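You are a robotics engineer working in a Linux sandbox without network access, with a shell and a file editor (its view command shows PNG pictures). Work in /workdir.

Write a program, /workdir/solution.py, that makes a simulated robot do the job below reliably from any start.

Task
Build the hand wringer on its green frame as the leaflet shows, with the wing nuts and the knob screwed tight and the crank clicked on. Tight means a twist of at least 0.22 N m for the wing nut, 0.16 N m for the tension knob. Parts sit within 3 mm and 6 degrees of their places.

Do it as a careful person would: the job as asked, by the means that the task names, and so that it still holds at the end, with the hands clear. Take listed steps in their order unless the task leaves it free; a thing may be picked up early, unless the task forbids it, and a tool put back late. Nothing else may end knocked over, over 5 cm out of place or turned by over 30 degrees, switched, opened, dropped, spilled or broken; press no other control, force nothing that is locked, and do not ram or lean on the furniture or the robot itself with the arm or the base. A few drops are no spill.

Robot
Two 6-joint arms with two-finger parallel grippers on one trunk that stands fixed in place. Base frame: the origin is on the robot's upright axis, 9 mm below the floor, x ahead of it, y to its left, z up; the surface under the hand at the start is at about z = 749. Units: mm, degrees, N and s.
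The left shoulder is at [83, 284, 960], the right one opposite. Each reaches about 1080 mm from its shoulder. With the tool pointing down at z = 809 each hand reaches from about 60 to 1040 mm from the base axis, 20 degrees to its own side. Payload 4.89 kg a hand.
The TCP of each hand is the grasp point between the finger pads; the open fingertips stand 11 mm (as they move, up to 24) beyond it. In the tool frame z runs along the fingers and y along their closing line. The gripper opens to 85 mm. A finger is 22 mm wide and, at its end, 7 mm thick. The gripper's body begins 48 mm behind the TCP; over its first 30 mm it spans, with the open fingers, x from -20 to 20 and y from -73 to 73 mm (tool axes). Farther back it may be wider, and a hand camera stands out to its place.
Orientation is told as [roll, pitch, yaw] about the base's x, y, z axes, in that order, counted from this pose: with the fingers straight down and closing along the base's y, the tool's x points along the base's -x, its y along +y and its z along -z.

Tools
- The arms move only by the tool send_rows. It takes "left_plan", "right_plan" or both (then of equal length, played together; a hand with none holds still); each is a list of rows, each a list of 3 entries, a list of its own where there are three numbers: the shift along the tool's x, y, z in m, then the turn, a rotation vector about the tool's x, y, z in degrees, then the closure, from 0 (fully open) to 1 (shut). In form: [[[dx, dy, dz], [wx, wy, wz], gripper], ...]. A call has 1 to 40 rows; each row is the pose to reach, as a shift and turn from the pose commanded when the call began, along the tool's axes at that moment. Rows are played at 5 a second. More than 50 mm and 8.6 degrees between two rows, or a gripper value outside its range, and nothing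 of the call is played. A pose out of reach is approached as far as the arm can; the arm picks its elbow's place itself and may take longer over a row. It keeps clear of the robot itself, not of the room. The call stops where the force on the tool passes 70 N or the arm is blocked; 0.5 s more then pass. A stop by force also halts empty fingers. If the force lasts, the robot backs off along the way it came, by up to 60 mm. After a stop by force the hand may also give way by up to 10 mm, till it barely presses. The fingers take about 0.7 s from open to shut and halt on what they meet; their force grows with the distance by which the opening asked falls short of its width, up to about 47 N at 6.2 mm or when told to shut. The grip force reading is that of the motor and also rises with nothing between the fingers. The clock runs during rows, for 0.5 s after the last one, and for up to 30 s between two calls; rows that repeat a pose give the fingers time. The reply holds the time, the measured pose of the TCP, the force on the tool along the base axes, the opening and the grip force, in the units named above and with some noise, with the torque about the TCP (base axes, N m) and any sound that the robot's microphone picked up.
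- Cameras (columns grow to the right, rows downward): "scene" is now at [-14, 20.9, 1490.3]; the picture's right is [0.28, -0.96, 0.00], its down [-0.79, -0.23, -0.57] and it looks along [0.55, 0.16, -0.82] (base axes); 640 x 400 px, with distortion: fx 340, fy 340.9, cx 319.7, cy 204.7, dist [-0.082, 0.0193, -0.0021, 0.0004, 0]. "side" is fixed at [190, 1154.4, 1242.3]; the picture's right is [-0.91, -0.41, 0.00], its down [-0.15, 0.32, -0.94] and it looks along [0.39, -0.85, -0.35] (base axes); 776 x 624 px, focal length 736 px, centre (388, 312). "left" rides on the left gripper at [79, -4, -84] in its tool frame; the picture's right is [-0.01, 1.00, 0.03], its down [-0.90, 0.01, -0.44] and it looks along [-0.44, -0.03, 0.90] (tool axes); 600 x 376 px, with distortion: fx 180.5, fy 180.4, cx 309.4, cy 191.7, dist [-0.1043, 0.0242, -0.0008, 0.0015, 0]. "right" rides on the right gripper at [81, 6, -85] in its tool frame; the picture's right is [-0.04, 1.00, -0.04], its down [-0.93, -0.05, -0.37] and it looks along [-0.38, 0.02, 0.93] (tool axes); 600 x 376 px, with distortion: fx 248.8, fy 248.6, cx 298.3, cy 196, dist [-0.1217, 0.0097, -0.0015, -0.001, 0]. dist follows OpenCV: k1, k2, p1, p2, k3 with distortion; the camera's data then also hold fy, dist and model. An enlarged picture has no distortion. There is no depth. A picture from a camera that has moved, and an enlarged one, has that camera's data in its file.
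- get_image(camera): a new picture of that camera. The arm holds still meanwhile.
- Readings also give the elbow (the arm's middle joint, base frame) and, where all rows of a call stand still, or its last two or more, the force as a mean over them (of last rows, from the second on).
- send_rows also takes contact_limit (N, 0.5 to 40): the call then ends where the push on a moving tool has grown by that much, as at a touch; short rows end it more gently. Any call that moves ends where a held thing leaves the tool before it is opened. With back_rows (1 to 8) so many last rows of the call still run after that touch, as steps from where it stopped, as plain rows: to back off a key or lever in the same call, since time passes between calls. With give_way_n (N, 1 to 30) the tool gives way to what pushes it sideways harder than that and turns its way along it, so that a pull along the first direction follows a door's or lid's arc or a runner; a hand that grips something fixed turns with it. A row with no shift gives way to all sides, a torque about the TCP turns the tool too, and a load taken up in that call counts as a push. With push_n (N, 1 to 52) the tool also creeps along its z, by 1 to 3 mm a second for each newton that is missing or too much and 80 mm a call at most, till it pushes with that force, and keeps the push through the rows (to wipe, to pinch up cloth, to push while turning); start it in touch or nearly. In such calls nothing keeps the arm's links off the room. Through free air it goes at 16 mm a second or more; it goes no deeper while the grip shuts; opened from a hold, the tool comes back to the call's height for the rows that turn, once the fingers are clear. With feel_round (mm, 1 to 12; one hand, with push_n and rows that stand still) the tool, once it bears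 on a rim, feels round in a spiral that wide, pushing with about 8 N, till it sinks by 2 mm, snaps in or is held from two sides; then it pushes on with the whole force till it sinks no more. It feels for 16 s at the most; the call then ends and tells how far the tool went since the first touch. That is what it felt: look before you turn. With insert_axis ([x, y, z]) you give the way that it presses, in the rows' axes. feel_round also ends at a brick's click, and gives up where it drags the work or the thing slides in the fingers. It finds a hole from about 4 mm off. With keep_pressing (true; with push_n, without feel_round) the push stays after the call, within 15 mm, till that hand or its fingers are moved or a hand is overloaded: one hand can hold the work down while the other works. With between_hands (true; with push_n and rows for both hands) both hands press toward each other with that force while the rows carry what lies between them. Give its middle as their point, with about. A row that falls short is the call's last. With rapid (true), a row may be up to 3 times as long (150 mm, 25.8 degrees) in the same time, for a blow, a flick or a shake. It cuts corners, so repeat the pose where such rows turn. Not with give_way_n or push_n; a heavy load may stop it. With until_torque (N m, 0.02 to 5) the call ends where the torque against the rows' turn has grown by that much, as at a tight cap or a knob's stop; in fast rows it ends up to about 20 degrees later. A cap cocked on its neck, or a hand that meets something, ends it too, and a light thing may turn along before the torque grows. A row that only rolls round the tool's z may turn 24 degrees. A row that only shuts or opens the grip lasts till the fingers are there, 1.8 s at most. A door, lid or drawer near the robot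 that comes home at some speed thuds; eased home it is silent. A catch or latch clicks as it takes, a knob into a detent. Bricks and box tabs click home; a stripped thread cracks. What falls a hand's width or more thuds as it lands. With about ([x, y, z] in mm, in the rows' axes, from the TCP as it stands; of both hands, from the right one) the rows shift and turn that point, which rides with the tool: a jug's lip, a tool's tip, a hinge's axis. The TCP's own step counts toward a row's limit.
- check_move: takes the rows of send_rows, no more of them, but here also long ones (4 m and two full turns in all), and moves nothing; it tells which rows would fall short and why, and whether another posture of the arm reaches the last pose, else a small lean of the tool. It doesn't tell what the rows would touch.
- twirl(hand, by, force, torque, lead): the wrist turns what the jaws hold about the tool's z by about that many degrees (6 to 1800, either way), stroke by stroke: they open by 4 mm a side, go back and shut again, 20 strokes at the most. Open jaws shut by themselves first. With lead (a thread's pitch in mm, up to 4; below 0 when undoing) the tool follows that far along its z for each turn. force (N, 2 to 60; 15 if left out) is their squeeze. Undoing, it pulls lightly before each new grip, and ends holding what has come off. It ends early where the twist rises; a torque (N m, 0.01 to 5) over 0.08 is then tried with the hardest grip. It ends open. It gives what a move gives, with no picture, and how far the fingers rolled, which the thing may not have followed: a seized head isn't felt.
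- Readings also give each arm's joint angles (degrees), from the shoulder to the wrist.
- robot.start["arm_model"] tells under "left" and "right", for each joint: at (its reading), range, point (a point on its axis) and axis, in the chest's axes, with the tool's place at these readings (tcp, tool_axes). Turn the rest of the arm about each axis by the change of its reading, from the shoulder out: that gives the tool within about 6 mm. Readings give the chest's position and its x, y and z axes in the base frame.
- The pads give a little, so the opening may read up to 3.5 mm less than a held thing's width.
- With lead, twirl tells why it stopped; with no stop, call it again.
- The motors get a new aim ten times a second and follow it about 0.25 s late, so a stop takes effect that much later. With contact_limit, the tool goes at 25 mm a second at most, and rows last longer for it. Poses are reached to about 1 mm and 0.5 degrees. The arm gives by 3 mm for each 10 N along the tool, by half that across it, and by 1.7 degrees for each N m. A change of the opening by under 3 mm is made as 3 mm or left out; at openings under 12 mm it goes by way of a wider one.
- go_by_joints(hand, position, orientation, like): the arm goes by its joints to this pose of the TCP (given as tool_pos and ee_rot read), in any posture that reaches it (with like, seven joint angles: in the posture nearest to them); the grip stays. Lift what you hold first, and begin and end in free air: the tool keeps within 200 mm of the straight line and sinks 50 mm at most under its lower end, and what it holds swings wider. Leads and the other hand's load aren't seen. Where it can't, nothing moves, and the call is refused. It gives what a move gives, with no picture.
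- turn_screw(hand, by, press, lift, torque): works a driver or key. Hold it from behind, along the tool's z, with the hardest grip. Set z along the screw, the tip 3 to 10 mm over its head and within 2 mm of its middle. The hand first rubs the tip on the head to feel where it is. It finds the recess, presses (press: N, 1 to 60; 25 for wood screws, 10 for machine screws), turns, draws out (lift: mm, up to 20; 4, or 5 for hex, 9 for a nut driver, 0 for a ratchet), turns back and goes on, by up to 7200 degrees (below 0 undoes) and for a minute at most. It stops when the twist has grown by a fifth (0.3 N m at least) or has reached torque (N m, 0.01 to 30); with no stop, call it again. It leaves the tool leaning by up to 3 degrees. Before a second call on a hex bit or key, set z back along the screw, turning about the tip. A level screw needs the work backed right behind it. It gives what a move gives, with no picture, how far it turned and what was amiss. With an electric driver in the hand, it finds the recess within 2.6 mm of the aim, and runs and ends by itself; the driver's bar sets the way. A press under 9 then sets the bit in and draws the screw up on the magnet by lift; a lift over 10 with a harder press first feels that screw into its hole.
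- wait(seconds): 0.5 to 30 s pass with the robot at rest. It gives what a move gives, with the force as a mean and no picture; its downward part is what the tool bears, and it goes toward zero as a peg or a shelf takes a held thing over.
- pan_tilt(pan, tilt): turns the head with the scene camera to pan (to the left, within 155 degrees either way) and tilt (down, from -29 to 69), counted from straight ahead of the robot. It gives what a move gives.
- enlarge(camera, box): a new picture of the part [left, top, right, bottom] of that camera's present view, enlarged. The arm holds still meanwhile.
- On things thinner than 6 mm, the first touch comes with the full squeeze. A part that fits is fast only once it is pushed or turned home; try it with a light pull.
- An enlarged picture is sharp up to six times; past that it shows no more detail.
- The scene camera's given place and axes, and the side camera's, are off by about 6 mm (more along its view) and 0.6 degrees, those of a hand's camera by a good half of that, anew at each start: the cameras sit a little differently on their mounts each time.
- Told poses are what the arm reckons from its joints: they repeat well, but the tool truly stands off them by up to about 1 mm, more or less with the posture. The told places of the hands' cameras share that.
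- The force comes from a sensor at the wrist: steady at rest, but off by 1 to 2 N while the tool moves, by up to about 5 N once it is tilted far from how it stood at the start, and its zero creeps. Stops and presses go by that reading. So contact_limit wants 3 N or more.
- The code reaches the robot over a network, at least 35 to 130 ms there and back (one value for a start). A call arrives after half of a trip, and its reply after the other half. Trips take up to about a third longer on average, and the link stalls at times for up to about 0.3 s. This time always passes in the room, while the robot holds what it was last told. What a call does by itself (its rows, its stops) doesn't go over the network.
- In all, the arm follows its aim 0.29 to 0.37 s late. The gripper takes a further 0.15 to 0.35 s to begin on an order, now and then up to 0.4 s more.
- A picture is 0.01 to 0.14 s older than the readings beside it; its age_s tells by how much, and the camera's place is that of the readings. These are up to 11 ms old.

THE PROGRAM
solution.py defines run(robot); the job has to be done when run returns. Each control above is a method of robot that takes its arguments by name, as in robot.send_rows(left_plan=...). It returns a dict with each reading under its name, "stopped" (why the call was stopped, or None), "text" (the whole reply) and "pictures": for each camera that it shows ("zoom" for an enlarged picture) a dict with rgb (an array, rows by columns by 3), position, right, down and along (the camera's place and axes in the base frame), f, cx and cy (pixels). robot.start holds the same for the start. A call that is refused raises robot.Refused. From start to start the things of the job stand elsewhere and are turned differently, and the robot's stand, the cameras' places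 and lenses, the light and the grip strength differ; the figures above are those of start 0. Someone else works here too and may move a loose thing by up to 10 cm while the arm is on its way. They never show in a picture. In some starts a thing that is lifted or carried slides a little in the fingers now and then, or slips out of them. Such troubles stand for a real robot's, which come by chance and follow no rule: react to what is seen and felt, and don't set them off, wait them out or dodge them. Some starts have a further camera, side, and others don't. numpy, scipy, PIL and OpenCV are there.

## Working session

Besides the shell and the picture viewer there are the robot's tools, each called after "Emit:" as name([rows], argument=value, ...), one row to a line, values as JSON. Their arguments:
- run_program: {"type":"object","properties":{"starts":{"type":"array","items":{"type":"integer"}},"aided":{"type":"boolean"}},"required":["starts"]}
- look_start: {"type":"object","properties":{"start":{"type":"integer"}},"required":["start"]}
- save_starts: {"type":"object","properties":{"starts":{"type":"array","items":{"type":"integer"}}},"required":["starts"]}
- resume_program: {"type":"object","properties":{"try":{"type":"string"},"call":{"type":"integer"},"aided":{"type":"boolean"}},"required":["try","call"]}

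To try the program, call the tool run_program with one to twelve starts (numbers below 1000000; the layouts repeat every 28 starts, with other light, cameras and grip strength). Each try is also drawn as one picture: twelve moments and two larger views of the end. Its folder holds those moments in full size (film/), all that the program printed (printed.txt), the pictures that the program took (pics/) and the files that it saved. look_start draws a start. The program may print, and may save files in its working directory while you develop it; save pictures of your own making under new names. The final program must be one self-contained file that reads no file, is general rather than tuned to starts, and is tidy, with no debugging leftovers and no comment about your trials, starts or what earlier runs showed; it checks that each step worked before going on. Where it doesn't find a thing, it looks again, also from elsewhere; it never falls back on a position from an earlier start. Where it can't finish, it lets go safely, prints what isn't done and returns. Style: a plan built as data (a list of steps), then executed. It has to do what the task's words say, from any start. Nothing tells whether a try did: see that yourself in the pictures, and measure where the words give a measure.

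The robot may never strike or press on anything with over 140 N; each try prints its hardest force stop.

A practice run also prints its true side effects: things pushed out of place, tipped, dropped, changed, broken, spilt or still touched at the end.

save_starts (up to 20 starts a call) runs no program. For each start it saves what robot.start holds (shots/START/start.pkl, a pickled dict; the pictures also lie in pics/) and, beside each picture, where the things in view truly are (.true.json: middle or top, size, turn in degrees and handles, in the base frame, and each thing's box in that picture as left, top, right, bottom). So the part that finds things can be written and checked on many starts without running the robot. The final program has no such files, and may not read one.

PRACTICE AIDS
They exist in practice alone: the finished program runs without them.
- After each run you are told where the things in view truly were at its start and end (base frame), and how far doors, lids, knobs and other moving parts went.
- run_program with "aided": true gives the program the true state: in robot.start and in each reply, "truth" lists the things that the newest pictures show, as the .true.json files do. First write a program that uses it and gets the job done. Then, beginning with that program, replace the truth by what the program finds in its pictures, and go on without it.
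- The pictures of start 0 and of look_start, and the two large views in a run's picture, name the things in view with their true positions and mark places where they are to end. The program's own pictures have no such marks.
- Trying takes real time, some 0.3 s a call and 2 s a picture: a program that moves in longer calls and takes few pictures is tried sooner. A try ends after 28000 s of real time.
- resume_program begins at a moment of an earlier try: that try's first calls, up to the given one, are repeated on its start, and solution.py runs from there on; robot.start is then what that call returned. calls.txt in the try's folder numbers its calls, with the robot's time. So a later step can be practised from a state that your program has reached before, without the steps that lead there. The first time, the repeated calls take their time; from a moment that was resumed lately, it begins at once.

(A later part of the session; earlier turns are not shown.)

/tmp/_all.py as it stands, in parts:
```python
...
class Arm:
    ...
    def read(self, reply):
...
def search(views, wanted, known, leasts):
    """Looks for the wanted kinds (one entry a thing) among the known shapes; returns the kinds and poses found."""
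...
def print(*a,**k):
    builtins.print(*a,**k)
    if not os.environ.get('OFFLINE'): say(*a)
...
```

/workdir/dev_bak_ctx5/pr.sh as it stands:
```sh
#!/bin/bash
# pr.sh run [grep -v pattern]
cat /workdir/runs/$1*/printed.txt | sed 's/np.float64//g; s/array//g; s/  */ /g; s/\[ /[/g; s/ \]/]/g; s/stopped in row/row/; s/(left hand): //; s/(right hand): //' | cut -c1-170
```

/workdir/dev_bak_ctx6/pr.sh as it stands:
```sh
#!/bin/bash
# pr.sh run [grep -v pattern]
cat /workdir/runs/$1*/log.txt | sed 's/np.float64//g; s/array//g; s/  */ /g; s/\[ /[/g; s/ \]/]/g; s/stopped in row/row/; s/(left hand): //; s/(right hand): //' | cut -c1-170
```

Emit:
run_program(starts=[217,218,219,220,221,222,223,233], aided=true)

```text
start 217: the program ran to its end; ended at 2489 s after 1063 calls; force stops 0; side effects: none; picture: runs/035_start217/film.png
truly, at the start (base frame, mm): drip pan middle [560.0, 274.0, 759.0], turned -105.0 degrees; pale bearing block middle [534.0, 117.0, 760.0], turned -154.0 degrees; dark bearing block middle [628.0, 249.0, 765.0], turned 5.0 degrees; coil spring middle [593.0, -7.0, 762.0], turned -60.0 degrees; feed board middle [697.0, -157.0, 754.0], turned -7.0 degrees; pale bearing block middle [486.0, 42.0, 760.0], turned 52.0 degrees; dark bearing block middle [535.0, 466.0, 765.0], turned -154.0 degrees; coil spring middle [780.0, 282.0, 762.0], turned 122.0 degrees; feed board middle [602.0, -271.0, 754.0], turned -19.0 degrees; grey roller middle [642.0, 593.0, 779.0], turned 71.0 degrees; white roller middle [660.0, 672.0, 779.0], turned 71.0 degrees; pressure bar middle [728.0, 479.0, 754.0], turned -11.0 degrees; top bridge middle [470.0, 278.0, 758.0], turned -97.0 degrees; gear guard middle [596.0, 406.0, 802.0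], turned 115.0 degrees; wing nut middle [608.0, 50.0, 757.0], turned 145.0 degrees; wing nut middle [775.0, 204.0, 757.0], turned 157.0 degrees
truly, at the end (base frame, mm): drip pan middle [700.0, 242.0, 767.0], turned -94.0 degrees; pale bearing block middle [691.0, 139.0, 818.0], turned -94.0 degrees; dark bearing block middle [691.0, 139.0, 894.0], turned 86.0 degrees; coil spring middle [617.0, -24.0, 758.0], turned 14.0 degrees; feed board middle [639.0, 247.0, 834.0], turned 86.0 degrees; pale bearing block middle [706.0, 348.0, 818.0], turned 86.0 degrees; dark bearing block middle [706.0, 348.0, 894.0], turned -94.0 degrees; coil spring middle [705.0, 347.0, 914.0], turned -17.0 degrees; feed board middle [760.0, 238.0, 834.0], turned 86.0 degrees; grey roller middle [700.0, 241.0, 830.0], turned -4.0 degrees; white roller middle [700.0, 251.0, 876.0], turned -4.0 degrees; pressure bar middle [700.0, 243.0, 926.0], turned 86.0 degrees; top bridge middle [699.0, 242.0, 956.0], turned -95.0 degrees; gear guard middle [709.0, 375.0, 852.0], turned -94.0 degrees; wing nut middle [681.0, 349.0, 969.0], turned -68.0 degrees; wing nut middle [776.0, 128.0, 757.0], turned -164.0 degrees
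Fitting the pale bearing block: the pale bearing block slipped from the fingers.
Fitting the coil spring: the coil spring slipped from the fingers.
Fitting the coil spring: no coil spring is in sight.
Fitting the coil spring: there is no room to take the coil spring.
Fitting the coil spring: no coil spring is in sight.
Fitting the coil spring: no coil spring is in sight.
Fitting the coil spring: no coil spring is in sight.
Fitting the coil spring: no coil spring is in sight.
SKIPPED coil spring
Fitting the wing nut: the wing nut slipped from the fingers.
Fitting the wing nut: stopped in row 1 (left hand): the held thing left the tool; the commanded pose is now the measured one.
Fitting the wing nut: the wing nut is not where it was.
Fitting the wing nut: stopped in row 1 (right hand): the held thing left the tool; the commanded pose is now the measured one.
Fitting the wing nut: stopped in row 1 (right hand): the held thing left the tool; the commanded pose is now the measured one.
Fitting the wing nut: stopped in row 1 (right hand): the held thing left the tool; the commanded pose is now the measured one.
Fitting the wing nut: stopped in row 1 (right hand): the held thing left the tool; the commanded pose is now the measured one.
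SKIPPED wing nut
The wringer is built.

start 218: the program ran to its end; ended at 1481 s after 668 calls; force stops 0; side effects: none; picture: runs/035_start218/film.png
truly, at the start (base frame, mm): drip pan middle [634.0, 165.0, 760.0], turned -81.0 degrees; pale bearing block middle [637.0, -68.0, 761.0], turned 30.0 degrees; dark bearing block middle [640.0, 367.0, 766.0], turned 107.0 degrees; coil spring middle [589.0, -95.0, 763.0], turned 60.0 degrees; feed board middle [842.0, -123.0, 755.0], turned 13.0 degrees; pale bearing block middle [606.0, -350.0, 761.0], turned -27.0 degrees; dark bearing block middle [707.0, 145.0, 766.0], turned 99.0 degrees; coil spring middle [679.0, -299.0, 763.0], turned -75.0 degrees; feed board middle [858.0, -273.0, 755.0], turned 60.0 degrees; grey roller middle [856.0, 552.0, 780.0], turned 127.0 degrees; white roller middle [800.0, 610.0, 780.0], turned 127.0 degrees; pressure bar middle [803.0, 382.0, 755.0], turned 4.0 degrees; top bridge middle [542.0, 248.0, 759.0], turned -86.0 degrees; gear guard middle [549.0, 437.0, 803.0], turned 120.0 degrees; wing nut middle [667.0, 290.0, 758.0], turned 162.0 degrees; wing nut middle [720.0, 60.0, 758.0], turned -130.0 degrees
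truly, at the end (base frame, mm): drip pan middle [782.0, 196.0, 768.0], turned 96.0 degrees; pale bearing block middle [771.0, 301.0, 819.0], turned 96.0 degrees; dark bearing block middle [771.0, 301.0, 894.0], turned 95.0 degrees; coil spring middle [771.0, 301.0, 914.0], turned 112.0 degrees; feed board middle [721.0, 190.0, 835.0], turned 96.0 degrees; pale bearing block middle [791.0, 92.0, 819.0], turned -84.0 degrees; dark bearing block middle [791.0, 92.0, 894.0], turned 96.0 degrees; coil spring middle [791.0, 91.0, 914.0], turned -55.0 degrees; feed board middle [842.0, 202.0, 835.0], turned -84.0 degrees; grey roller middle [782.0, 194.0, 831.0], turned 6.0 degrees; white roller middle [781.0, 204.0, 877.0], turned 5.0 degrees; pressure bar middle [782.0, 195.0, 934.0], turned 96.0 degrees; top bridge middle [782.0, 196.0, 957.0], turned -85.0 degrees; gear guard middle [768.0, 328.0, 853.0], turned -84.0 degrees; wing nut middle [745.0, 298.0, 970.0], turned -57.0 degrees; wing nut middle [817.0, 94.0, 970.0], turned -7.0 degrees
Fitting the drip pan: the fingers did not close on the drip pan.
Fitting the wing nut: stopped in row 1 (left hand): the held thing left the tool; the commanded pose is now the measured one.
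Fitting the wing nut: the wing nut is not where it was.
Fitting the wing nut: stopped in row 1 (left hand): the held thing left the tool; the commanded pose is now the measured one.
Fitting the wing nut: the wing nut is not where it was.
Fitting the wing nut: the wing nut slipped from the fingers.
Fitting the wing nut: the wing nut slipped from the fingers.
The wringer is built.

start 219: the program ran to its end; ended at 3231 s after 1733 calls; force stops 0; side effects: none; picture: runs/035_start219/film.png
truly, at the start (base frame, mm): drip pan middle [348.0, 233.0, 747.0], turned -87.0 degrees; pale bearing block middle [333.0, -63.0, 748.0], turned -7.0 degrees; dark bearing block middle [349.0, 46.0, 753.0], turned -16.0 degrees; coil spring middle [552.0, 6.0, 750.0], turned 62.0 degrees; feed board middle [571.0, 455.0, 742.0], turned 164.0 degrees; pale bearing block middle [469.0, 388.0, 748.0], turned 129.0 degrees; dark bearing block middle [530.0, -92.0, 753.0], turned 168.0 degrees; coil spring middle [403.0, 312.0, 750.0], turned 156.0 degrees; feed board middle [417.0, -285.0, 742.0], turned -90.0 degrees; grey roller middle [501.0, 589.0, 767.0], turned 86.0 degrees; white roller middle [496.0, 670.0, 767.0], turned 86.0 degrees; pressure bar middle [477.0, -162.0, 742.0], turned -8.0 degrees; top bridge middle [262.0, 172.0, 746.0], turned -85.0 degrees; gear guard middle [284.0, 532.0, 790.0], turned -40.0 degrees; wing nut middle [335.0, -355.0, 745.0], turned -9.0 degrees; wing nut middle [352.0, 424.0, 745.0], turned 144.0 degrees
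truly, at the end (base frame, mm): drip pan middle [490.0, 205.0, 755.0], turned 93.0 degrees; pale bearing block middle [494.0, 100.0, 806.0], turned 92.0 degrees; dark bearing block middle [486.0, 309.0, 898.0], turned 92.0 degrees; coil spring middle [532.0, 5.0, 746.0], turned 92.0 degrees; feed board middle [429.0, 201.0, 822.0], turned 92.0 degrees; pale bearing block middle [485.0, 310.0, 806.0], turned 92.0 degrees; dark bearing block middle [494.0, 99.0, 899.0], turned 92.0 degrees; coil spring middle [359.0, 200.0, 750.0], turned 118.0 degrees; feed board middle [550.0, 206.0, 822.0], turned -88.0 degrees; grey roller middle [489.0, 203.0, 818.0], turned 2.0 degrees; white roller middle [490.0, 208.0, 864.0], turned 2.0 degrees; pressure bar middle [489.0, 204.0, 922.0], turned 92.0 degrees; top bridge middle [490.0, 204.0, 944.0], turned 92.0 degrees; gear guard middle [485.0, 338.0, 840.0], turned -88.0 degrees; wing nut middle [519.0, 100.0, 957.0], turned 148.0 degrees; wing nut middle [459.0, 308.0, 957.0], turned 119.0 degrees
Fitting the grey roller: the grey roller does not go in as it is held.
Fitting the grey roller: the grey roller does not go in as it is held.
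Fitting the white roller: the white roller does not show in its place.
The white roller went onto the frame, but no picture bears out that it sits right.
Fitting the dark bearing block: the dark bearing block does not show in its place.
The dark bearing block went onto the frame, but no picture bears out that it sits right.
Fitting the dark bearing block: the dark bearing block does not show in its place.
The dark bearing block went onto the frame, but no picture bears out that it sits right.
Fitting the coil spring: the coil spring does not go in as it is held.
Fitting the coil spring: the coil spring does not go in as it is held.
Fitting the coil spring: the coil spring does not go in as it is held.
Fitting the coil spring: the coil spring does not go in as it is held.
SKIPPED coil spring
Fitting the coil spring: the coil spring does not go in as it is held.
Fitting the coil spring: the coil spring does not go in as it is held.
Fitting the coil spring: the coil spring does not go in as it is held.
Fitting the coil spring: the coil spring does not go in as it is held.
SKIPPED coil spring
Fitting the wing nut: the wing nut slipped from the fingers.
The wringer is built.

start 220: the program ran to its end; ended at 2285 s after 898 calls; force stops 0; side effects: none; picture: runs/035_start220/film.png
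truly, at the start (base frame, mm): drip pan middle [395.0, 126.0, 742.0], turned -90.0 degrees; pale bearing block middle [589.0, -42.0, 742.0], turned 54.0 degrees; dark bearing block middle [328.0, -41.0, 748.0], turned -51.0 degrees; coil spring middle [284.0, -195.0, 745.0], turned 21.0 degrees; feed board middle [452.0, -249.0, 737.0], turned -165.0 degrees; pale bearing block middle [402.0, 383.0, 742.0], turned -112.0 degrees; dark bearing block middle [482.0, -21.0, 748.0], turned 12.0 degrees; coil spring middle [284.0, -357.0, 745.0], turned 168.0 degrees; feed board middle [454.0, 665.0, 737.0], turned 15.0 degrees; grey roller middle [577.0, 441.0, 762.0], turned 86.0 degrees; white roller middle [579.0, 521.0, 762.0], turned 86.0 degrees; pressure bar middle [501.0, -317.0, 737.0], turned -172.0 degrees; top bridge middle [305.0, 177.0, 741.0], turned -93.0 degrees; gear guard middle [466.0, 333.0, 785.0], turned 102.0 degrees; wing nut middle [616.0, 49.0, 740.0], turned 152.0 degrees; wing nut middle [383.0, 480.0, 740.0], turned 143.0 degrees
truly, at the end (base frame, mm): drip pan middle [515.0, 146.0, 750.0], turned 88.0 degrees; pale bearing block middle [511.0, 41.0, 800.0], turned -92.0 degrees; dark bearing block middle [519.0, 251.0, 876.0], turned -92.0 degrees; coil spring middle [518.0, 250.0, 896.0], turned 79.0 degrees; feed board middle [575.0, 144.0, 817.0], turned -92.0 degrees; pale bearing block middle [519.0, 251.0, 800.0], turned -92.0 degrees; dark bearing block middle [510.0, 41.0, 876.0], turned -93.0 degrees; coil spring middle [510.0, 42.0, 896.0], turned -179.0 degrees; feed board middle [454.0, 148.0, 817.0], turned -92.0 degrees; grey roller middle [515.0, 144.0, 813.0], turned -2.0 degrees; white roller middle [516.0, 151.0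, 858.0], turned -2.0 degrees; pressure bar middle [514.0, 146.0, 916.0], turned -92.0 degrees; top bridge middle [515.0, 146.0, 939.0], turned -92.0 degrees; gear guard middle [520.0, 279.0, 835.0], turned -92.0 degrees; wing nut middle [537.0, 35.0, 962.0], turned 96.0 degrees; wing nut middle [493.0, 251.0, 952.0], turned 112.0 degrees
Fitting the pale bearing block: the pale bearing block slipped from the fingers.
Fitting the wing nut: the wing nut slipped from the fingers.
Fitting the wing nut: the wing nut slipped from the fingers.
The wing nut went onto the frame, but no picture bears out that it sits right.
Fitting the wing nut: the wing nut does not show in its place.
The wing nut went onto the frame, but no picture bears out that it sits right.
Fitting the wing nut: the wing nut does not show in its place.
The wing nut went onto the frame, but no picture bears out that it sits right.
Fitting the wing nut: the wing nut does not show in its place.
The wing nut went onto the frame, but no picture bears out that it sits right.
Fitting the wing nut: the wing nut does not show in its place.
SKIPPED wing nut
The wringer is built.

start 221: the program ran to its end; ended at 2707 s after 1034 calls; force stops 0; side effects: wj wr nut0 on the floor; picture: runs/035_start221/film.png
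truly, at the start (base frame, mm): drip pan middle [648.0, 217.0, 751.0], turned -90.0 degrees; pale bearing block middle [638.0, 413.0, 751.0], turned -124.0 degrees; dark bearing block middle [836.0, -21.0, 757.0], turned 74.0 degrees; coil spring middle [808.0, 257.0, 754.0], turned 5.0 degrees; feed board middle [795.0, -109.0, 746.0], turned 6.0 degrees; pale bearing block middle [857.0, 63.0, 751.0], turned -81.0 degrees; dark bearing block middle [509.0, 415.0, 757.0], turned -53.0 degrees; coil spring middle [596.0, -310.0, 754.0], turned 135.0 degrees; feed board middle [768.0, -288.0, 746.0], turned 144.0 degrees; grey roller middle [742.0, 597.0, 771.0], turned 98.0 degrees; white roller middle [721.0, 674.0, 771.0], turned 98.0 degrees; pressure bar middle [699.0, 512.0, 746.0], turned 11.0 degrees; top bridge middle [515.0, 253.0, 750.0], turned -90.0 degrees; gear guard middle [821.0, 407.0, 794.0], turned -113.0 degrees; wing nut middle [669.0, 81.0, 749.0], turned 52.0 degrees; wing nut middle [665.0, -168.0, 749.0], turned 121.0 degrees
truly, at the end (base frame, mm): drip pan middle [738.0, 228.0, 759.0], turned 96.0 degrees; pale bearing block middle [727.0, 333.0, 809.0], turned -84.0 degrees; dark bearing block middle [749.0, 124.0, 885.0], turned 96.0 degrees; coil spring middle [748.0, 124.0, 904.0], turned -138.0 degrees; feed board middle [678.0, 222.0, 826.0], turned 96.0 degrees; pale bearing block middle [748.0, 124.0, 809.0], turned -84.0 degrees; dark bearing block middle [728.0, 333.0, 885.0], turned -84.0 degrees; coil spring middle [727.0, 334.0, 904.0], turned -174.0 degrees; feed board middle [798.0, 235.0, 826.0], turned 96.0 degrees; grey roller middle [738.0, 227.0, 822.0], turned 6.0 degrees; white roller middle [738.0, 237.0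, 867.0], turned 6.0 degrees; pressure bar middle [739.0, 228.0, 924.0], turned -84.0 degrees; top bridge middle [738.0, 228.0, 948.0], turned -84.0 degrees; gear guard middle [724.0, 361.0, 844.0], turned -84.0 degrees; wing nut middle [245.0, -587.0, 11.0], turned 34.0 degrees; wing nut middle [701.0, 330.0, 961.0], turned 161.0 degrees
Fitting the wing nut: the wing nut slipped from the fingers.
Fitting the wing nut: the wing nut has to be taken in another way.
Fitting the wing nut: no wing nut is in sight.
Fitting the wing nut: no wing nut is in sight.
Fitting the wing nut: no wing nut is in sight.
Fitting the wing nut: no wing nut is in sight.
SKIPPED wing nut
The wringer is built.

start 222: the program ran to its end; ended at 1274 s after 586 calls; force stops 0; side effects: none; picture: runs/035_start222/film.png
truly, at the start (base frame, mm): drip pan middle [429.0, 240.0, 744.0], turned -81.0 degrees; pale bearing block middle [351.0, -305.0, 745.0], turned -113.0 degrees; dark bearing block middle [435.0, 4.0, 750.0], turned -128.0 degrees; coil spring middle [420.0, 361.0, 747.0], turned -14.0 degrees; feed board middle [667.0, 17.0, 739.0], turned -74.0 degrees; pale bearing block middle [553.0, 54.0, 745.0], turned -132.0 degrees; dark bearing block middle [646.0, 427.0, 750.0], turned -130.0 degrees; coil spring middle [367.0, 44.0, 747.0], turned 144.0 degrees; feed board middle [603.0, -217.0, 739.0], turned 29.0 degrees; grey roller middle [542.0, 608.0, 764.0], turned 63.0 degrees; white roller middle [569.0, 684.0, 764.0], turned 63.0 degrees; pressure bar middle [499.0, 497.0, 739.0], turned 5.0 degrees; top bridge middle [345.0, 202.0, 743.0], turned -86.0 degrees; gear guard middle [497.0, 370.0, 787.0], turned 163.0 degrees; wing nut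 middle [485.0, 89.0, 742.0], turned 155.0 degrees; wing nut middle [375.0, -25.0, 742.0], turned 150.0 degrees
truly, at the end (base frame, mm): drip pan middle [573.0, 227.0, 752.0], turned 91.0 degrees; pale bearing block middle [575.0, 122.0, 803.0], turned 91.0 degrees; dark bearing block middle [571.0, 332.0, 878.0], turned -89.0 degrees; coil spring middle [570.0, 332.0, 898.0], turned -12.0 degrees; feed board middle [633.0, 227.0, 819.0], turned 91.0 degrees; pale bearing block middle [570.0, 332.0, 803.0], turned -89.0 degrees; dark bearing block middle [575.0, 122.0, 878.0], turned -89.0 degrees; coil spring middle [574.0, 123.0, 898.0], turned -170.0 degrees; feed board middle [512.0, 225.0, 819.0], turned 91.0 degrees; grey roller middle [573.0, 225.0, 815.0], turned 1.0 degrees; white roller middle [573.0, 235.0, 861.0], turned 1.0 degrees; pressure bar middle [572.0, 227.0, 918.0], turned -89.0 degrees; top bridge middle [572.0, 227.0, 941.0], turned -89.0 degrees; gear guard middle [570.0, 359.0, 837.0], turned -89.0 degrees; wing nut middle [601.0, 122.0, 954.0], turned 132.0 degrees; wing nut middle [544.0, 331.0, 954.0], turned 137.0 degrees
Fitting the wing nut: the wing nut slipped from the fingers.
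Fitting the wing nut: the wing nut slipped from the fingers.
The wringer is built.

start 223: the program ran to its end; ended at 1304 s after 589 calls; force stops 0; side effects: none; picture: runs/035_start223/film.png
truly, at the start (base frame, mm): drip pan middle [479.0, 209.0, 748.0], turned -100.0 degrees; pale bearing block middle [666.0, 316.0, 748.0], turned -169.0 degrees; dark bearing block middle [531.0, 79.0, 754.0], turned 180.0 degrees; coil spring middle [365.0, 33.0, 751.0], turned 87.0 degrees; feed board middle [621.0, -133.0, 743.0], turned -18.0 degrees; pale bearing block middle [424.0, -14.0, 748.0], turned 6.0 degrees; dark bearing block middle [684.0, 47.0, 754.0], turned -170.0 degrees; coil spring middle [505.0, 379.0, 751.0], turned -102.0 degrees; feed board middle [552.0, -268.0, 743.0], turned -30.0 degrees; grey roller middle [617.0, 561.0, 768.0], turned 114.0 degrees; white roller middle [576.0, 630.0, 768.0], turned 114.0 degrees; pressure bar middle [575.0, 463.0, 743.0], turned 12.0 degrees; top bridge middle [377.0, 295.0, 747.0], turned -98.0 degrees; gear guard middle [562.0, 381.0, 791.0], turned 178.0 degrees; wing nut middle [364.0, -106.0, 746.0], turned 38.0 degrees; wing nut middle [537.0, 201.0, 746.0], turned 97.0 degrees
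truly, at the end (base frame, mm): drip pan middle [600.0, 194.0, 756.0], turned 89.0 degrees; pale bearing block middle [598.0, 90.0, 806.0], turned 89.0 degrees; dark bearing block middle [598.0, 90.0, 882.0], turned 89.0 degrees; coil spring middle [598.0, 90.0, 902.0], turned 131.0 degrees; feed board middle [660.0, 193.0, 823.0], turned -90.0 degrees; pale bearing block middle [600.0, 300.0, 806.0], turned 89.0 degrees; dark bearing block middle [600.0, 300.0, 882.0], turned -91.0 degrees; coil spring middle [600.0, 299.0, 902.0], turned -116.0 degrees; feed board middle [539.0, 195.0, 823.0], turned 90.0 degrees; grey roller middle [600.0, 192.0, 819.0], turned -1.0 degrees; white roller middle [599.0, 202.0, 864.0], turned -1.0 degrees; pressure bar middle [600.0, 193.0, 922.0], turned 89.0 degrees; top bridge middle [599.0, 194.0, 945.0], turned 89.0 degrees; gear guard middle [601.0, 327.0, 841.0], turned -91.0 degrees; wing nut middle [575.0, 299.0, 958.0], turned 114.0 degrees; wing nut middle [624.0, 89.0, 958.0], turned -165.0 degrees
Fitting the wing nut: the wing nut slipped from the fingers.
Fitting the wing nut: the wing nut slipped from the fingers.
The wringer is built.

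start 233: the program ran to its end; ended at 1827 s after 898 calls; force stops 0; side effects: none; picture: runs/035_start233/film.png
truly, at the start (base frame, mm): drip pan middle [709.0, 173.0, 756.0], turned -90.0 degrees; pale bearing block middle [564.0, 257.0, 756.0], turned -64.0 degrees; dark bearing block middle [679.0, -38.0, 762.0], turned 102.0 degrees; coil spring middle [604.0, -135.0, 759.0], turned -72.0 degrees; feed board middle [851.0, -229.0, 751.0], turned -174.0 degrees; pale bearing block middle [612.0, -42.0, 756.0], turned -64.0 degrees; dark bearing block middle [650.0, -218.0, 762.0], turned -162.0 degrees; coil spring middle [729.0, -115.0, 759.0], turned 165.0 degrees; feed board middle [855.0, 369.0, 751.0], turned -12.0 degrees; grey roller middle [729.0, 498.0, 776.0], turned 102.0 degrees; white roller middle [703.0, 574.0, 776.0], turned 102.0 degrees; pressure bar middle [897.0, -362.0, 751.0], turned 138.0 degrees; top bridge middle [580.0, 106.0, 755.0], turned -87.0 degrees; gear guard middle [582.0, 363.0, 799.0], turned -89.0 degrees; wing nut middle [732.0, -13.0, 754.0], turned -30.0 degrees; wing nut middle [682.0, -382.0, 754.0], turned 162.0 degrees
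truly, at the end (base frame, mm): drip pan middle [810.0, 124.0, 764.0], turned 94.0 degrees; pale bearing block middle [815.0, 20.0, 814.0], turned -86.0 degrees; dark bearing block middle [803.0, 229.0, 890.0], turned 94.0 degrees; coil spring middle [815.0, 19.0, 909.0], turned -38.0 degrees; feed board middle [869.0, 128.0, 831.0], turned -86.0 degrees; pale bearing block middle [802.0, 229.0, 814.0], turned -86.0 degrees; dark bearing block middle [816.0, 20.0, 890.0], turned -86.0 degrees; coil spring middle [802.0, 229.0, 909.0], turned -162.0 degrees; feed board middle [748.0, 120.0, 831.0], turned -86.0 degrees; grey roller middle [810.0, 122.0, 827.0], turned 4.0 degrees; white roller middle [809.0, 132.0, 872.0], turned 4.0 degrees; pressure bar middle [809.0, 125.0, 929.0], turned -87.0 degrees; top bridge middle [809.0, 124.0, 953.0], turned -86.0 degrees; gear guard middle [800.0, 257.0, 849.0], turned -86.0 degrees; wing nut middle [842.0, 21.0, 966.0], turned 71.0 degrees; wing nut middle [776.0, 227.0, 966.0], turned 159.0 degrees
Fitting the coil spring: the fingers did not close on the coil spring.
Fitting the pressure bar: the pressure bar slipped from the fingers.
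Fitting the gear guard: the gear guard does not go in as it is held.
Fitting the gear guard: the fingers did not close on the gear guard.
Fitting the gear guard: the gear guard does not go in as it is held.
Fitting the top bridge: the top bridge slipped from the fingers.
Fitting the feed board: the feed board slipped from the fingers.
The wringer is built.
```

```bash
cd /workdir/runs; cat ../dev/pr.sh; for s in 222 223 218; do echo "--- $s"; sed -n '/DONE top bridge/,/== tension/p' 035_start$s/log.txt | grep -v "^ turn \|^ more\|sightings\|best pose\|^ seen\|^ guide" | cut -c1-170 | head -48; done
```

```text
#!/bin/bash
cat /workdir/runs/$1*/log.txt | grep -v "MISS\|^lef" | sed 's/np.float64//g; s/array//g; s/  */ /g; s/\[ /[/g; s/ \]/]/g; s/stopped in row/row/; s/(left hand): //; s/(right hand): //' | cut -c1-170
--- 222
DONE top bridge 245 535.4 626 74
 locate wing nut left 0.9 [ 0.1   0.31  0.31  0.01 -0.36  0.34]
 grip False 40.1 39.8 [-1.32 -0.5   1.47  0.03 -0.1  -0.04] [ 3.1 -0.4  6.5]
 locate wing nut left 0.97 [-0.28  0.05 -0.14 -0.    0.02 -4.21]
== wing nut left 4.53 (array([ 41.42, -33.07,   0.  ]), 51.39651027868902)
 in hand [0.88, 0.88, 0.88, 0.88, 0.88, 0.88] 0.96 [-0.08 -0.55  0.36 -0.15  1.29 -0.    0.01] TRUE[-0.3 -0.6  1.1]
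 feed True [ 0.    0.68  7.75  0.41 -0.06 -3.63] [ 1.3  1.2 -3. ] [ 0.09 -0.13  0.04] None
 turned [  0.6    0.7    7.33   0.    -0.02 -53.35] [ 3.5  3.3 -1.9] [0.04 0.   0.22]
 let go 53.5 [ 0.5 -0.8 -0.7] None
DONE wing nut 327 711.2 812 78
relay wing nut right 39.8 13.0 7.87 [401.37 228.22 742.1 ] [0. 1. 0.]
 locate wing nut right 0.96 [-0.31  0.74 -0.63  0.    0.14 -0.62]
 grip False 40.1 39.8 [ 1.39 -0.01  2.09  0.02  0.01  0.04] [-2.1  1.2  3.5]
 locate wing nut right 0.98 [ 0.03 -0.58  0.57 -0.    0.45  0.32]
 in hand [0.83, 0.83, 0.83, 0.83, 0.83, 0.83] 0.99 [ 0.13  0.04  0.33 -0.06 -0.01 -0.01 -0.  ] TRUE[-0.3 -0.1  0.7]
 set down [-0.23  0.09 -0.1  -0.03 -0.02  0.35] [-0.1  0.8  1.6]
 let go 52.8 [-0.2  0.7  1.2] None
 locate wing nut right 0.96 [-3.73 -0.15 -1.11  0.   -0.68 19.57]
 locate wing nut left 0.93 [-0.04 -0.07  0.01 -0.13 -0.37  0.64]
 grip False 38.9 39.8 [-1.73 -0.36  1.06 -0.14  0.28  0.19] [0.4 0.  4.4]
 locate wing nut left 0.96 [-0.23 -0.56  0.33  0.11  0.27  0.55]
== wing nut left 4.53 (array([ -7.93, -52.4 ,   0.  ]), -8.603489721310973)
 in hand [0.79, 0.79, 0.79, 0.79, 0.79, 0.79] 0.92 [ 0.09 -0.04  0.12  0.13  0.91  0.01 -0.  ] TRUE[-0.2  0.2  0.3]
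  SLIP 364 stopped in row 9 (left hand): the held thing left the tool;  17.5 38.9 [584.  124.8 973.8] [186.55 -93.55 232.55]
Fitting the wing nut: the wing nut slipped from the fingers.
  SLIP 366 stopped in row 4 (left hand): the held thing left the tool;  0.0 17.5 [ 564.4  133.  1003. ] [166.95 -85.35 261.75]
Fitting the wing nut: the wing nut slipped from the fingers.
DONE wing nut 438 944.0 1041 85
 locate tension knob right 0.9 [ 0.81  0.45 -1.29  0.9   0.12  7.51]
 grip False 38.9 38.9 [ 0.92 -0.12  0.   -0.02  0.1  -0.44] [-2.4  0.  -2.4]
 locate tension knob right 0.81 [-0.96 -0.8   0.98 -0.45 -0.    1.14]
== tension knob right 2.47 (array([36.58, -5.54,  0.  ]), 81.39651027868904)
--- 223
DONE top bridge 274 620.3 716 79
 locate wing nut left 0.85 [ 1.92 -0.68  0.38  0.02 -3.34 11.43]
 grip False 40.4 39.8 [-1.48  0.07 -0.12  0.05 -0.24 -0.06] [ 1.3 -1.7  5.2]
 locate wing nut left 0.94 [-0.43  0.42 -0.16  0.73  3.63 -8.57]
== wing nut left 3.53 (array([ 25.92, -46.23,   0.  ]), 29.28187393928007)
 in hand [0.9, 0.9, 0.9, 0.91, 0.91, 0.91] 0.97 [-0.46 -0.39  0.96 -0.1   2.35  0.48  0.04] TRUE[-1.6 -1.3  1.2]
 feed True [-0.38 -1.2   7.73 -0.31  0.33  2.39] [ 2.4  0.5 -0.9] [ 0.1  -0.36 -0.09] None
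 turned [ -1.02  -0.71   7.57   0.03   0.34 -47.21] [6.6 0.8 2. ] [-0.58 -0.25 -0.07]
 let go 54.0 [-1.4  1.  -1.9] None
DONE wing nut 356 795.0 893 83
relay wing nut left 39.8 13.0 7.87 [424.51 211.72 745.26] [0. 1. 0.]
 locate wing nut left 0.97 [ 0.68  0.6  -0.07  0.   -0.23  0.1 ]
 grip False 40.0 39.8 [ 1.24 -0.44  1.72  0.15 -0.31  0.28] [-1.9  0.6  5.1]
 locate wing nut left 0.98 [ 0.12  0.3  -0.02  0.01 -0.51  1.26]
 in hand [0.84, 0.84, 0.84, 0.84, 0.84, 0.84] 0.98 [-0.28 -0.17  0.8   0.63  0.7  -0.07  0.06] TRUE[-0.   0.3 -0.1]
 set down [ 0.37  0.4  -0.3   0.02 -0.14  0.58] [-0.3  1.1  0.5]
 let go 52.8 [-0.5  0.9 -0.2] None
 locate wing nut left 0.96 [-2.91  0.4  -1.23 -0.01 -1.1  19.54]
 locate wing nut left 0.84 [-0.03 -0.6   0.15 -0.25 -0.68  1.53]
 grip False 38.8 39.8 [-1.11 -0.11  0.14  0.28  0.22 -0.24] [ 0.2 -2.5  4.7]
 locate wing nut left 0.98 [0.18 0.21 0.14 0.22 0.54 0.76]
== wing nut left 3.53 (array([ -9.86, -52.08,   0.  ]), -10.718126060719925)
 in hand [0.76, 0.76, 0.77, 0.77, 0.76, 0.77] 0.91 [-0.21 -0.23  0.86  0.36  0.98  0.12  0.03] TRUE[-0.4 -0.5  0.7]
  SLIP 388 stopped in row 7 (left hand): the held thing left the tool;  16.8 38.8 [606.7  92.4 979.4] [ 185.07 -109.61  234.09]
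Fitting the wing nut: the wing nut slipped from the fingers.
  SLIP 390 stopped in row 4 (left hand): the held thing left the tool;  0.0 16.8 [ 583.9  103.7 1009.4] [162.27 -98.31 264.09]
Fitting the wing nut: the wing nut slipped from the fingers.
DONE wing nut 463 1005.0 1107 89
 locate tension knob right 0.87 [-0.16  1.18 -1.41 -0.01  0.   -0.96]
 grip False 38.8 38.9 [ 0.71  1.09 -0.58 -0.42  0.14  0.25] [-0.6  1.4  1.4]
 locate tension knob right 0.79 [-1.98 -0.07  0.66  0.2   0.43 -0.92]
== tension knob right 2.47 (array([36.35, -6.88,  0.  ]), 79.28187393928008)
--- 218
DONE top bridge 248 566.7 629 69
draw out wing nut left 22.72 2.27 0
 locate wing nut left 0.93 [ 0.08  0.79 -0.14  0.03  0.24 -2.63]
 inspect wing nut 0.94 0.71 [566.38 279.94 757.88] [ 0.33  0.94 -0.  ] TRUE[-2.  -1.4  0.1]
 locate wing nut left 0.97 [ 0.55  0.69  0.72 -0.03 -0.07  0.93]
Fitting the wing nut: stopped in row 1 (left hand): the held thing left the tool; the commanded pose is now the measured one.
 locate wing nut left 0.34 [  6.75  -0.4   -1.46 -20.76 -56.61  20.77]
Fitting the wing nut: the wing nut is not where it was.
 inspect wing nut 0.89 0.74 [572.94 264.32 757.63] [-0.35  0.94 -0.  ] TRUE[-1.9 -2.   0.4]
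 locate wing nut left 0.95 [ 0.04  0.41  0.43 -0.19  0.52  0.22]
Fitting the wing nut: stopped in row 1 (left hand): the held thing left the tool; the commanded pose is now the measured one.
 locate wing nut left 0.25 [  2.41   1.95  -8.9   -3.52   9.58 -55.17]
Fitting the wing nut: the wing nut is not where it was.
 inspect wing nut 0.92 0.67 [562.04 240.18 760.2 ] [-0.  0.  1.] TRUE[-0.  -0.2 -0.2]
 locate wing nut left 0.98 [ 0.1  -0.1  -0.06 -0.01  0.   -0.29]
 grip False 40.0 39.8 [ 0.09  0.04 -0.14  0.1  -0.09 -0.02] [-0.4  0.1  0.2]
 locate wing nut left 0.97 [ 0.7  -0.25 -0.06 -0.   -0.   -0.38]
== wing nut left 0.0 (array([ 0., -0.,  0.]), 35.48844482203629)
 in hand [0.8, 0.8, 0.8, 0.8, 0.8, 0.8] 0.97 [-0.06 -0.31  0.61  0.22  0.31  0.13  0.13] TRUE[-0.4 -0.7  0.5]
 feed False [ 0.44 -0.45  6.96 -0.18 -0.11 -0.44] [-1.3 -0.1  7.7] [0.02 0.   0.03] None
 turned [ -0.33  -0.34   6.36  -0.16   0.08 -50.64] [0.9 1.3 9.6] [-0.03  0.08  0.08]
 let go 53.6 [0.3 0.2 0. ] None
DONE wing nut 395 901.0 964 107
draw out wing nut right 23.71 3.37 0
 locate wing nut right 0.9 [-0.18 -0.13  0.25 -0.02  0.3   1.55]
 inspect wing nut 0.81 0.66 [613.85  52.31 757.69] [-0.33  0.94 -0.02] TRUE[ 2.7 -3.4  0.2]
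 locate wing nut left 0.94 [ 0.5   0.22 -0.79  0.33 -0.9  -0.17]
 grip False 38.8 39.8 [ 1.25  0.17  1.05 -0.05 -0.23 -0.07] [2.9 0.5 5.9]
 locate wing nut left 0.96 [ 0.23 -0.26 -0.29 -0.33  1.03 -0.11]
== wing nut left 4.53 (array([-47.84, -22.81,   0.  ]), 115.48844482203631)
 in hand [0.81, 0.81, 0.81, 0.81, 0.81, 0.81] 0.94 [ 0.18  0.05 -0.22  0.04  0.98  0.05 -0.04] TRUE[ 0.5 -0.7 -0.1]
  SLIP 431 stopped in row 9 (left hand): the held thing left the tool;  17.2 38.8 [810.5 109.2 988.3] [195.45  57.35 230.3 ]
Fitting the wing nut: the wing nut slipped from the fingers.
  SLIP 433 stopped in row 4 (left hand): the held thing left the tool;  0.0 17.2 [ 792.1  103.8 1017.9] [177.05  51.95 259.9 ]
Fitting the wing nut: the wing nut slipped from the fingers.
DONE wing nut 504 1141.3 1206 125
 locate tension knob left 0.72 [-0.61 -0.91 -1.28 -0.53 -0.72 -9.54]
 grip False 38.8 38.9 [-0.17 -0.1  -0.38  0.07 -0.01  0.03] [1.7 1.4 1.4]
 locate tension knob left 0.77 [0.04 0.77 1.01 0.22 0.29 1.83]
== tension knob left 3.0 (array([ 19.36, -40.62,   0.  ]), 25.488444822036307)
```

```bash
cd /workdir/runs; cat > ../dev/nuts.py <<'E'
import sys,glob,re
for R in sorted(r for n in sys.argv[1:] for r in glob.glob(f'/workdir/runs/{n}_*')):
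    try: L=open(R+'/log.txt').read().split('\n')
    except: continue
    on=False; out=[]
    for l in L:
        if l.startswith('DONE top bridge'): on=True; continue
        if 'tension knob' in l and on: break
        if not on: continue
        w=l.split()
        if l.startswith('relay'): out.append('R%s%s'%(w[-0+6] if 0 else '',re.sub(r' +',' ',l[l.rindex('['):])))
        elif l.startswith('draw out'): out.append('DRAW')
        elif l.startswith(' grip'): out.append('g'+w[2]+('T' if w[1]=='True' else ''))
        elif l.startswith('== '): out.append('==%s%.0f'%(w[3][0],float(w[4])))
        elif l.startswith('  SLIP'): m=re.search(r'(-?[\d.]+) ([\d.]+) \[',l); out.append('SLIP(%s,%s)'%(w[1],m.group(1)))
        elif l.startswith(' feed'): out.append('f')
        elif l.startswith(' turned'): out.append('t')
        elif l.startswith(' set down'): out.append('sd')
        elif l.startswith('DONE'): out.append('|')
        elif 'stopped in row 1' in l: out.append('POP')
        elif l.startswith('Fitting') and 'slipped' not in l: out.append('<'+l[21:].strip()[-22:]+'>')
    print(R[-12:].replace('start',''),' '.join(out)[:330])
E
python3 ../dev/nuts.py 031 032 033 034 035
```

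```text
031_200 g40.0 ==l5 f t | R[0. 1. 0.] g40.0 sd R[0. 0. 1.] g38.9 sd g40.0 ==r0 f t |
031_201 g40.0 ==l4 f t | R[0. 1. 0.] g40.0 sd R[0. 0. 1.] g0.0 <close on the wing nut.> R[0. 0. 1.] g0.0 <close on the wing nut.> g40.0 ==l0 f t |
031_202 
031_203 g40.0 ==l5 f t | < to take the wing nut.> < to take the wing nut.> < to take the wing nut.> < to take the wing nut.> |
031_204 g40.0 ==l3 f t | g40.0 ==l4 f t
031_206 
031_207 R[0. 1. 0.] g39.9 sd R[0. 0. 1.] g39.3 sd g39.9 ==l2 f t | < to take the wing nut.> < to take the wing nut.> < to take the wing nut.> < to take the wing nut.> |
031_208 g40.0 ==l4 f f f t | R[0. 1. 0.] g40.0 sd R[0. 0. 1.] POP R[0. 0. 1.] <t is not where it was.> g40.0 ==l0 f t |
032_204 
033_209 
033_210 
033_211 
033_212 
033_213 
033_214 
033_215 
033_216 
034_209 g40.0 ==r4 f t | R[0. 0.59 0.81] g40.0 sd g40.0 ==l0 f t |
034_210 R[0. 0. 1.] g0.0 <close on the wing nut.> R[0. 0.59 0.81] g40.2 sd R[0. 0. 1.] g0.0 <close on the wing nut.> < wing nut is in sight.> < wing nut is in sight.> < wing nut is in sight.> < wing nut is in sight.> | < wing nut is in sight.> < wing nut is in sight.> < wing nut is in sight.> < wing nut is in sight.> |
034_211 g40.0 ==l5 f t | g40.0 ==r4 f t |
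034_212 g40.2 ==r5 f t | R[0. 0. 1.] g10.1 sd DRAW R[0. 1. 0.] g3.9 <close on the wing nut.> g40.2 ==r0 f t |
034_213 g40.0 ==r4 f t | DRAW g38.7 ==l5 SLIP(1378,16.0) R[0. 1. 0.] g40.0 sd R[0. 1. 0.] POP R[0. 0.59 0.81] <t is not where it was.> g40.0 ==l0 f f f f f f f f f f t <not show in its place.> <not show in its place.> <not show in its place.> <not show in its place.> |
034_214 g40.2 ==l5 f t | R[0. 0.59 0.81] g40.2 sd g40.2 ==r0 f t |
034_215 g40.1 ==l4 f t | g40.1 ==l4 f t |
034_216 g39.9 ==r4 f t | g39.9 ==l4 SLIP(667,7.3) DRAW g38.9 ==r4 SLIP(718,16.8) SLIP(721,0.0) |
035_217 R[0. 1. 0.] g40.0 sd g38.9 SLIP(744,15.5) R[0. 0.59 0.81] POP R[0. 0.59 0.81] <t is not where it was.> g40.0 ==l0 f t | DRAW R[0. 0. 1.] g25.6 sd R[0. 1. 0.] POP R[0. 1. 0.] POP R[0. 1. 0.] POP R[0. 1. 0.] POP |
035_218 DRAW POP <t is not where it was.> POP <t is not where it was.> g40.0 ==l0 f t | DRAW g38.8 ==l5 SLIP(431,17.2) SLIP(433,0.0) |
035_219 g40.0 ==l4 f f t | R[0. 1. 0.] g40.0 sd R[0. 0.59 0.81] g39.2 SLIP(1510,0.0) g40.0 ==r0 f t |
035_220 g40.0 ==l5 f f t | DRAW g38.9 ==l4 SLIP(431,29.3) SLIP(433,0.0) <not show in its place.> <not show in its place.> <not show in its place.> <not show in its place.> |
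035_221 g40.0 ==r4 f t | DRAW g38.9 SLIP(349,12.0) R[0. 1. 0.] < taken in another way.> DRAW < wing nut is in sight.> < wing nut is in sight.> < wing nut is in sight.> < wing nut is in sight.> |
035_222 g40.1 ==l5 f t | R[0. 1. 0.] g40.1 sd g38.9 ==l5 SLIP(364,17.5) SLIP(366,0.0) |
035_223 g40.4 ==l4 f t | R[0. 1. 0.] g40.0 sd g38.8 ==l4 SLIP(388,16.8) SLIP(390,0.0) |
035_233 g40.1 ==r4 f t | g40.1 ==l5 f t |
```

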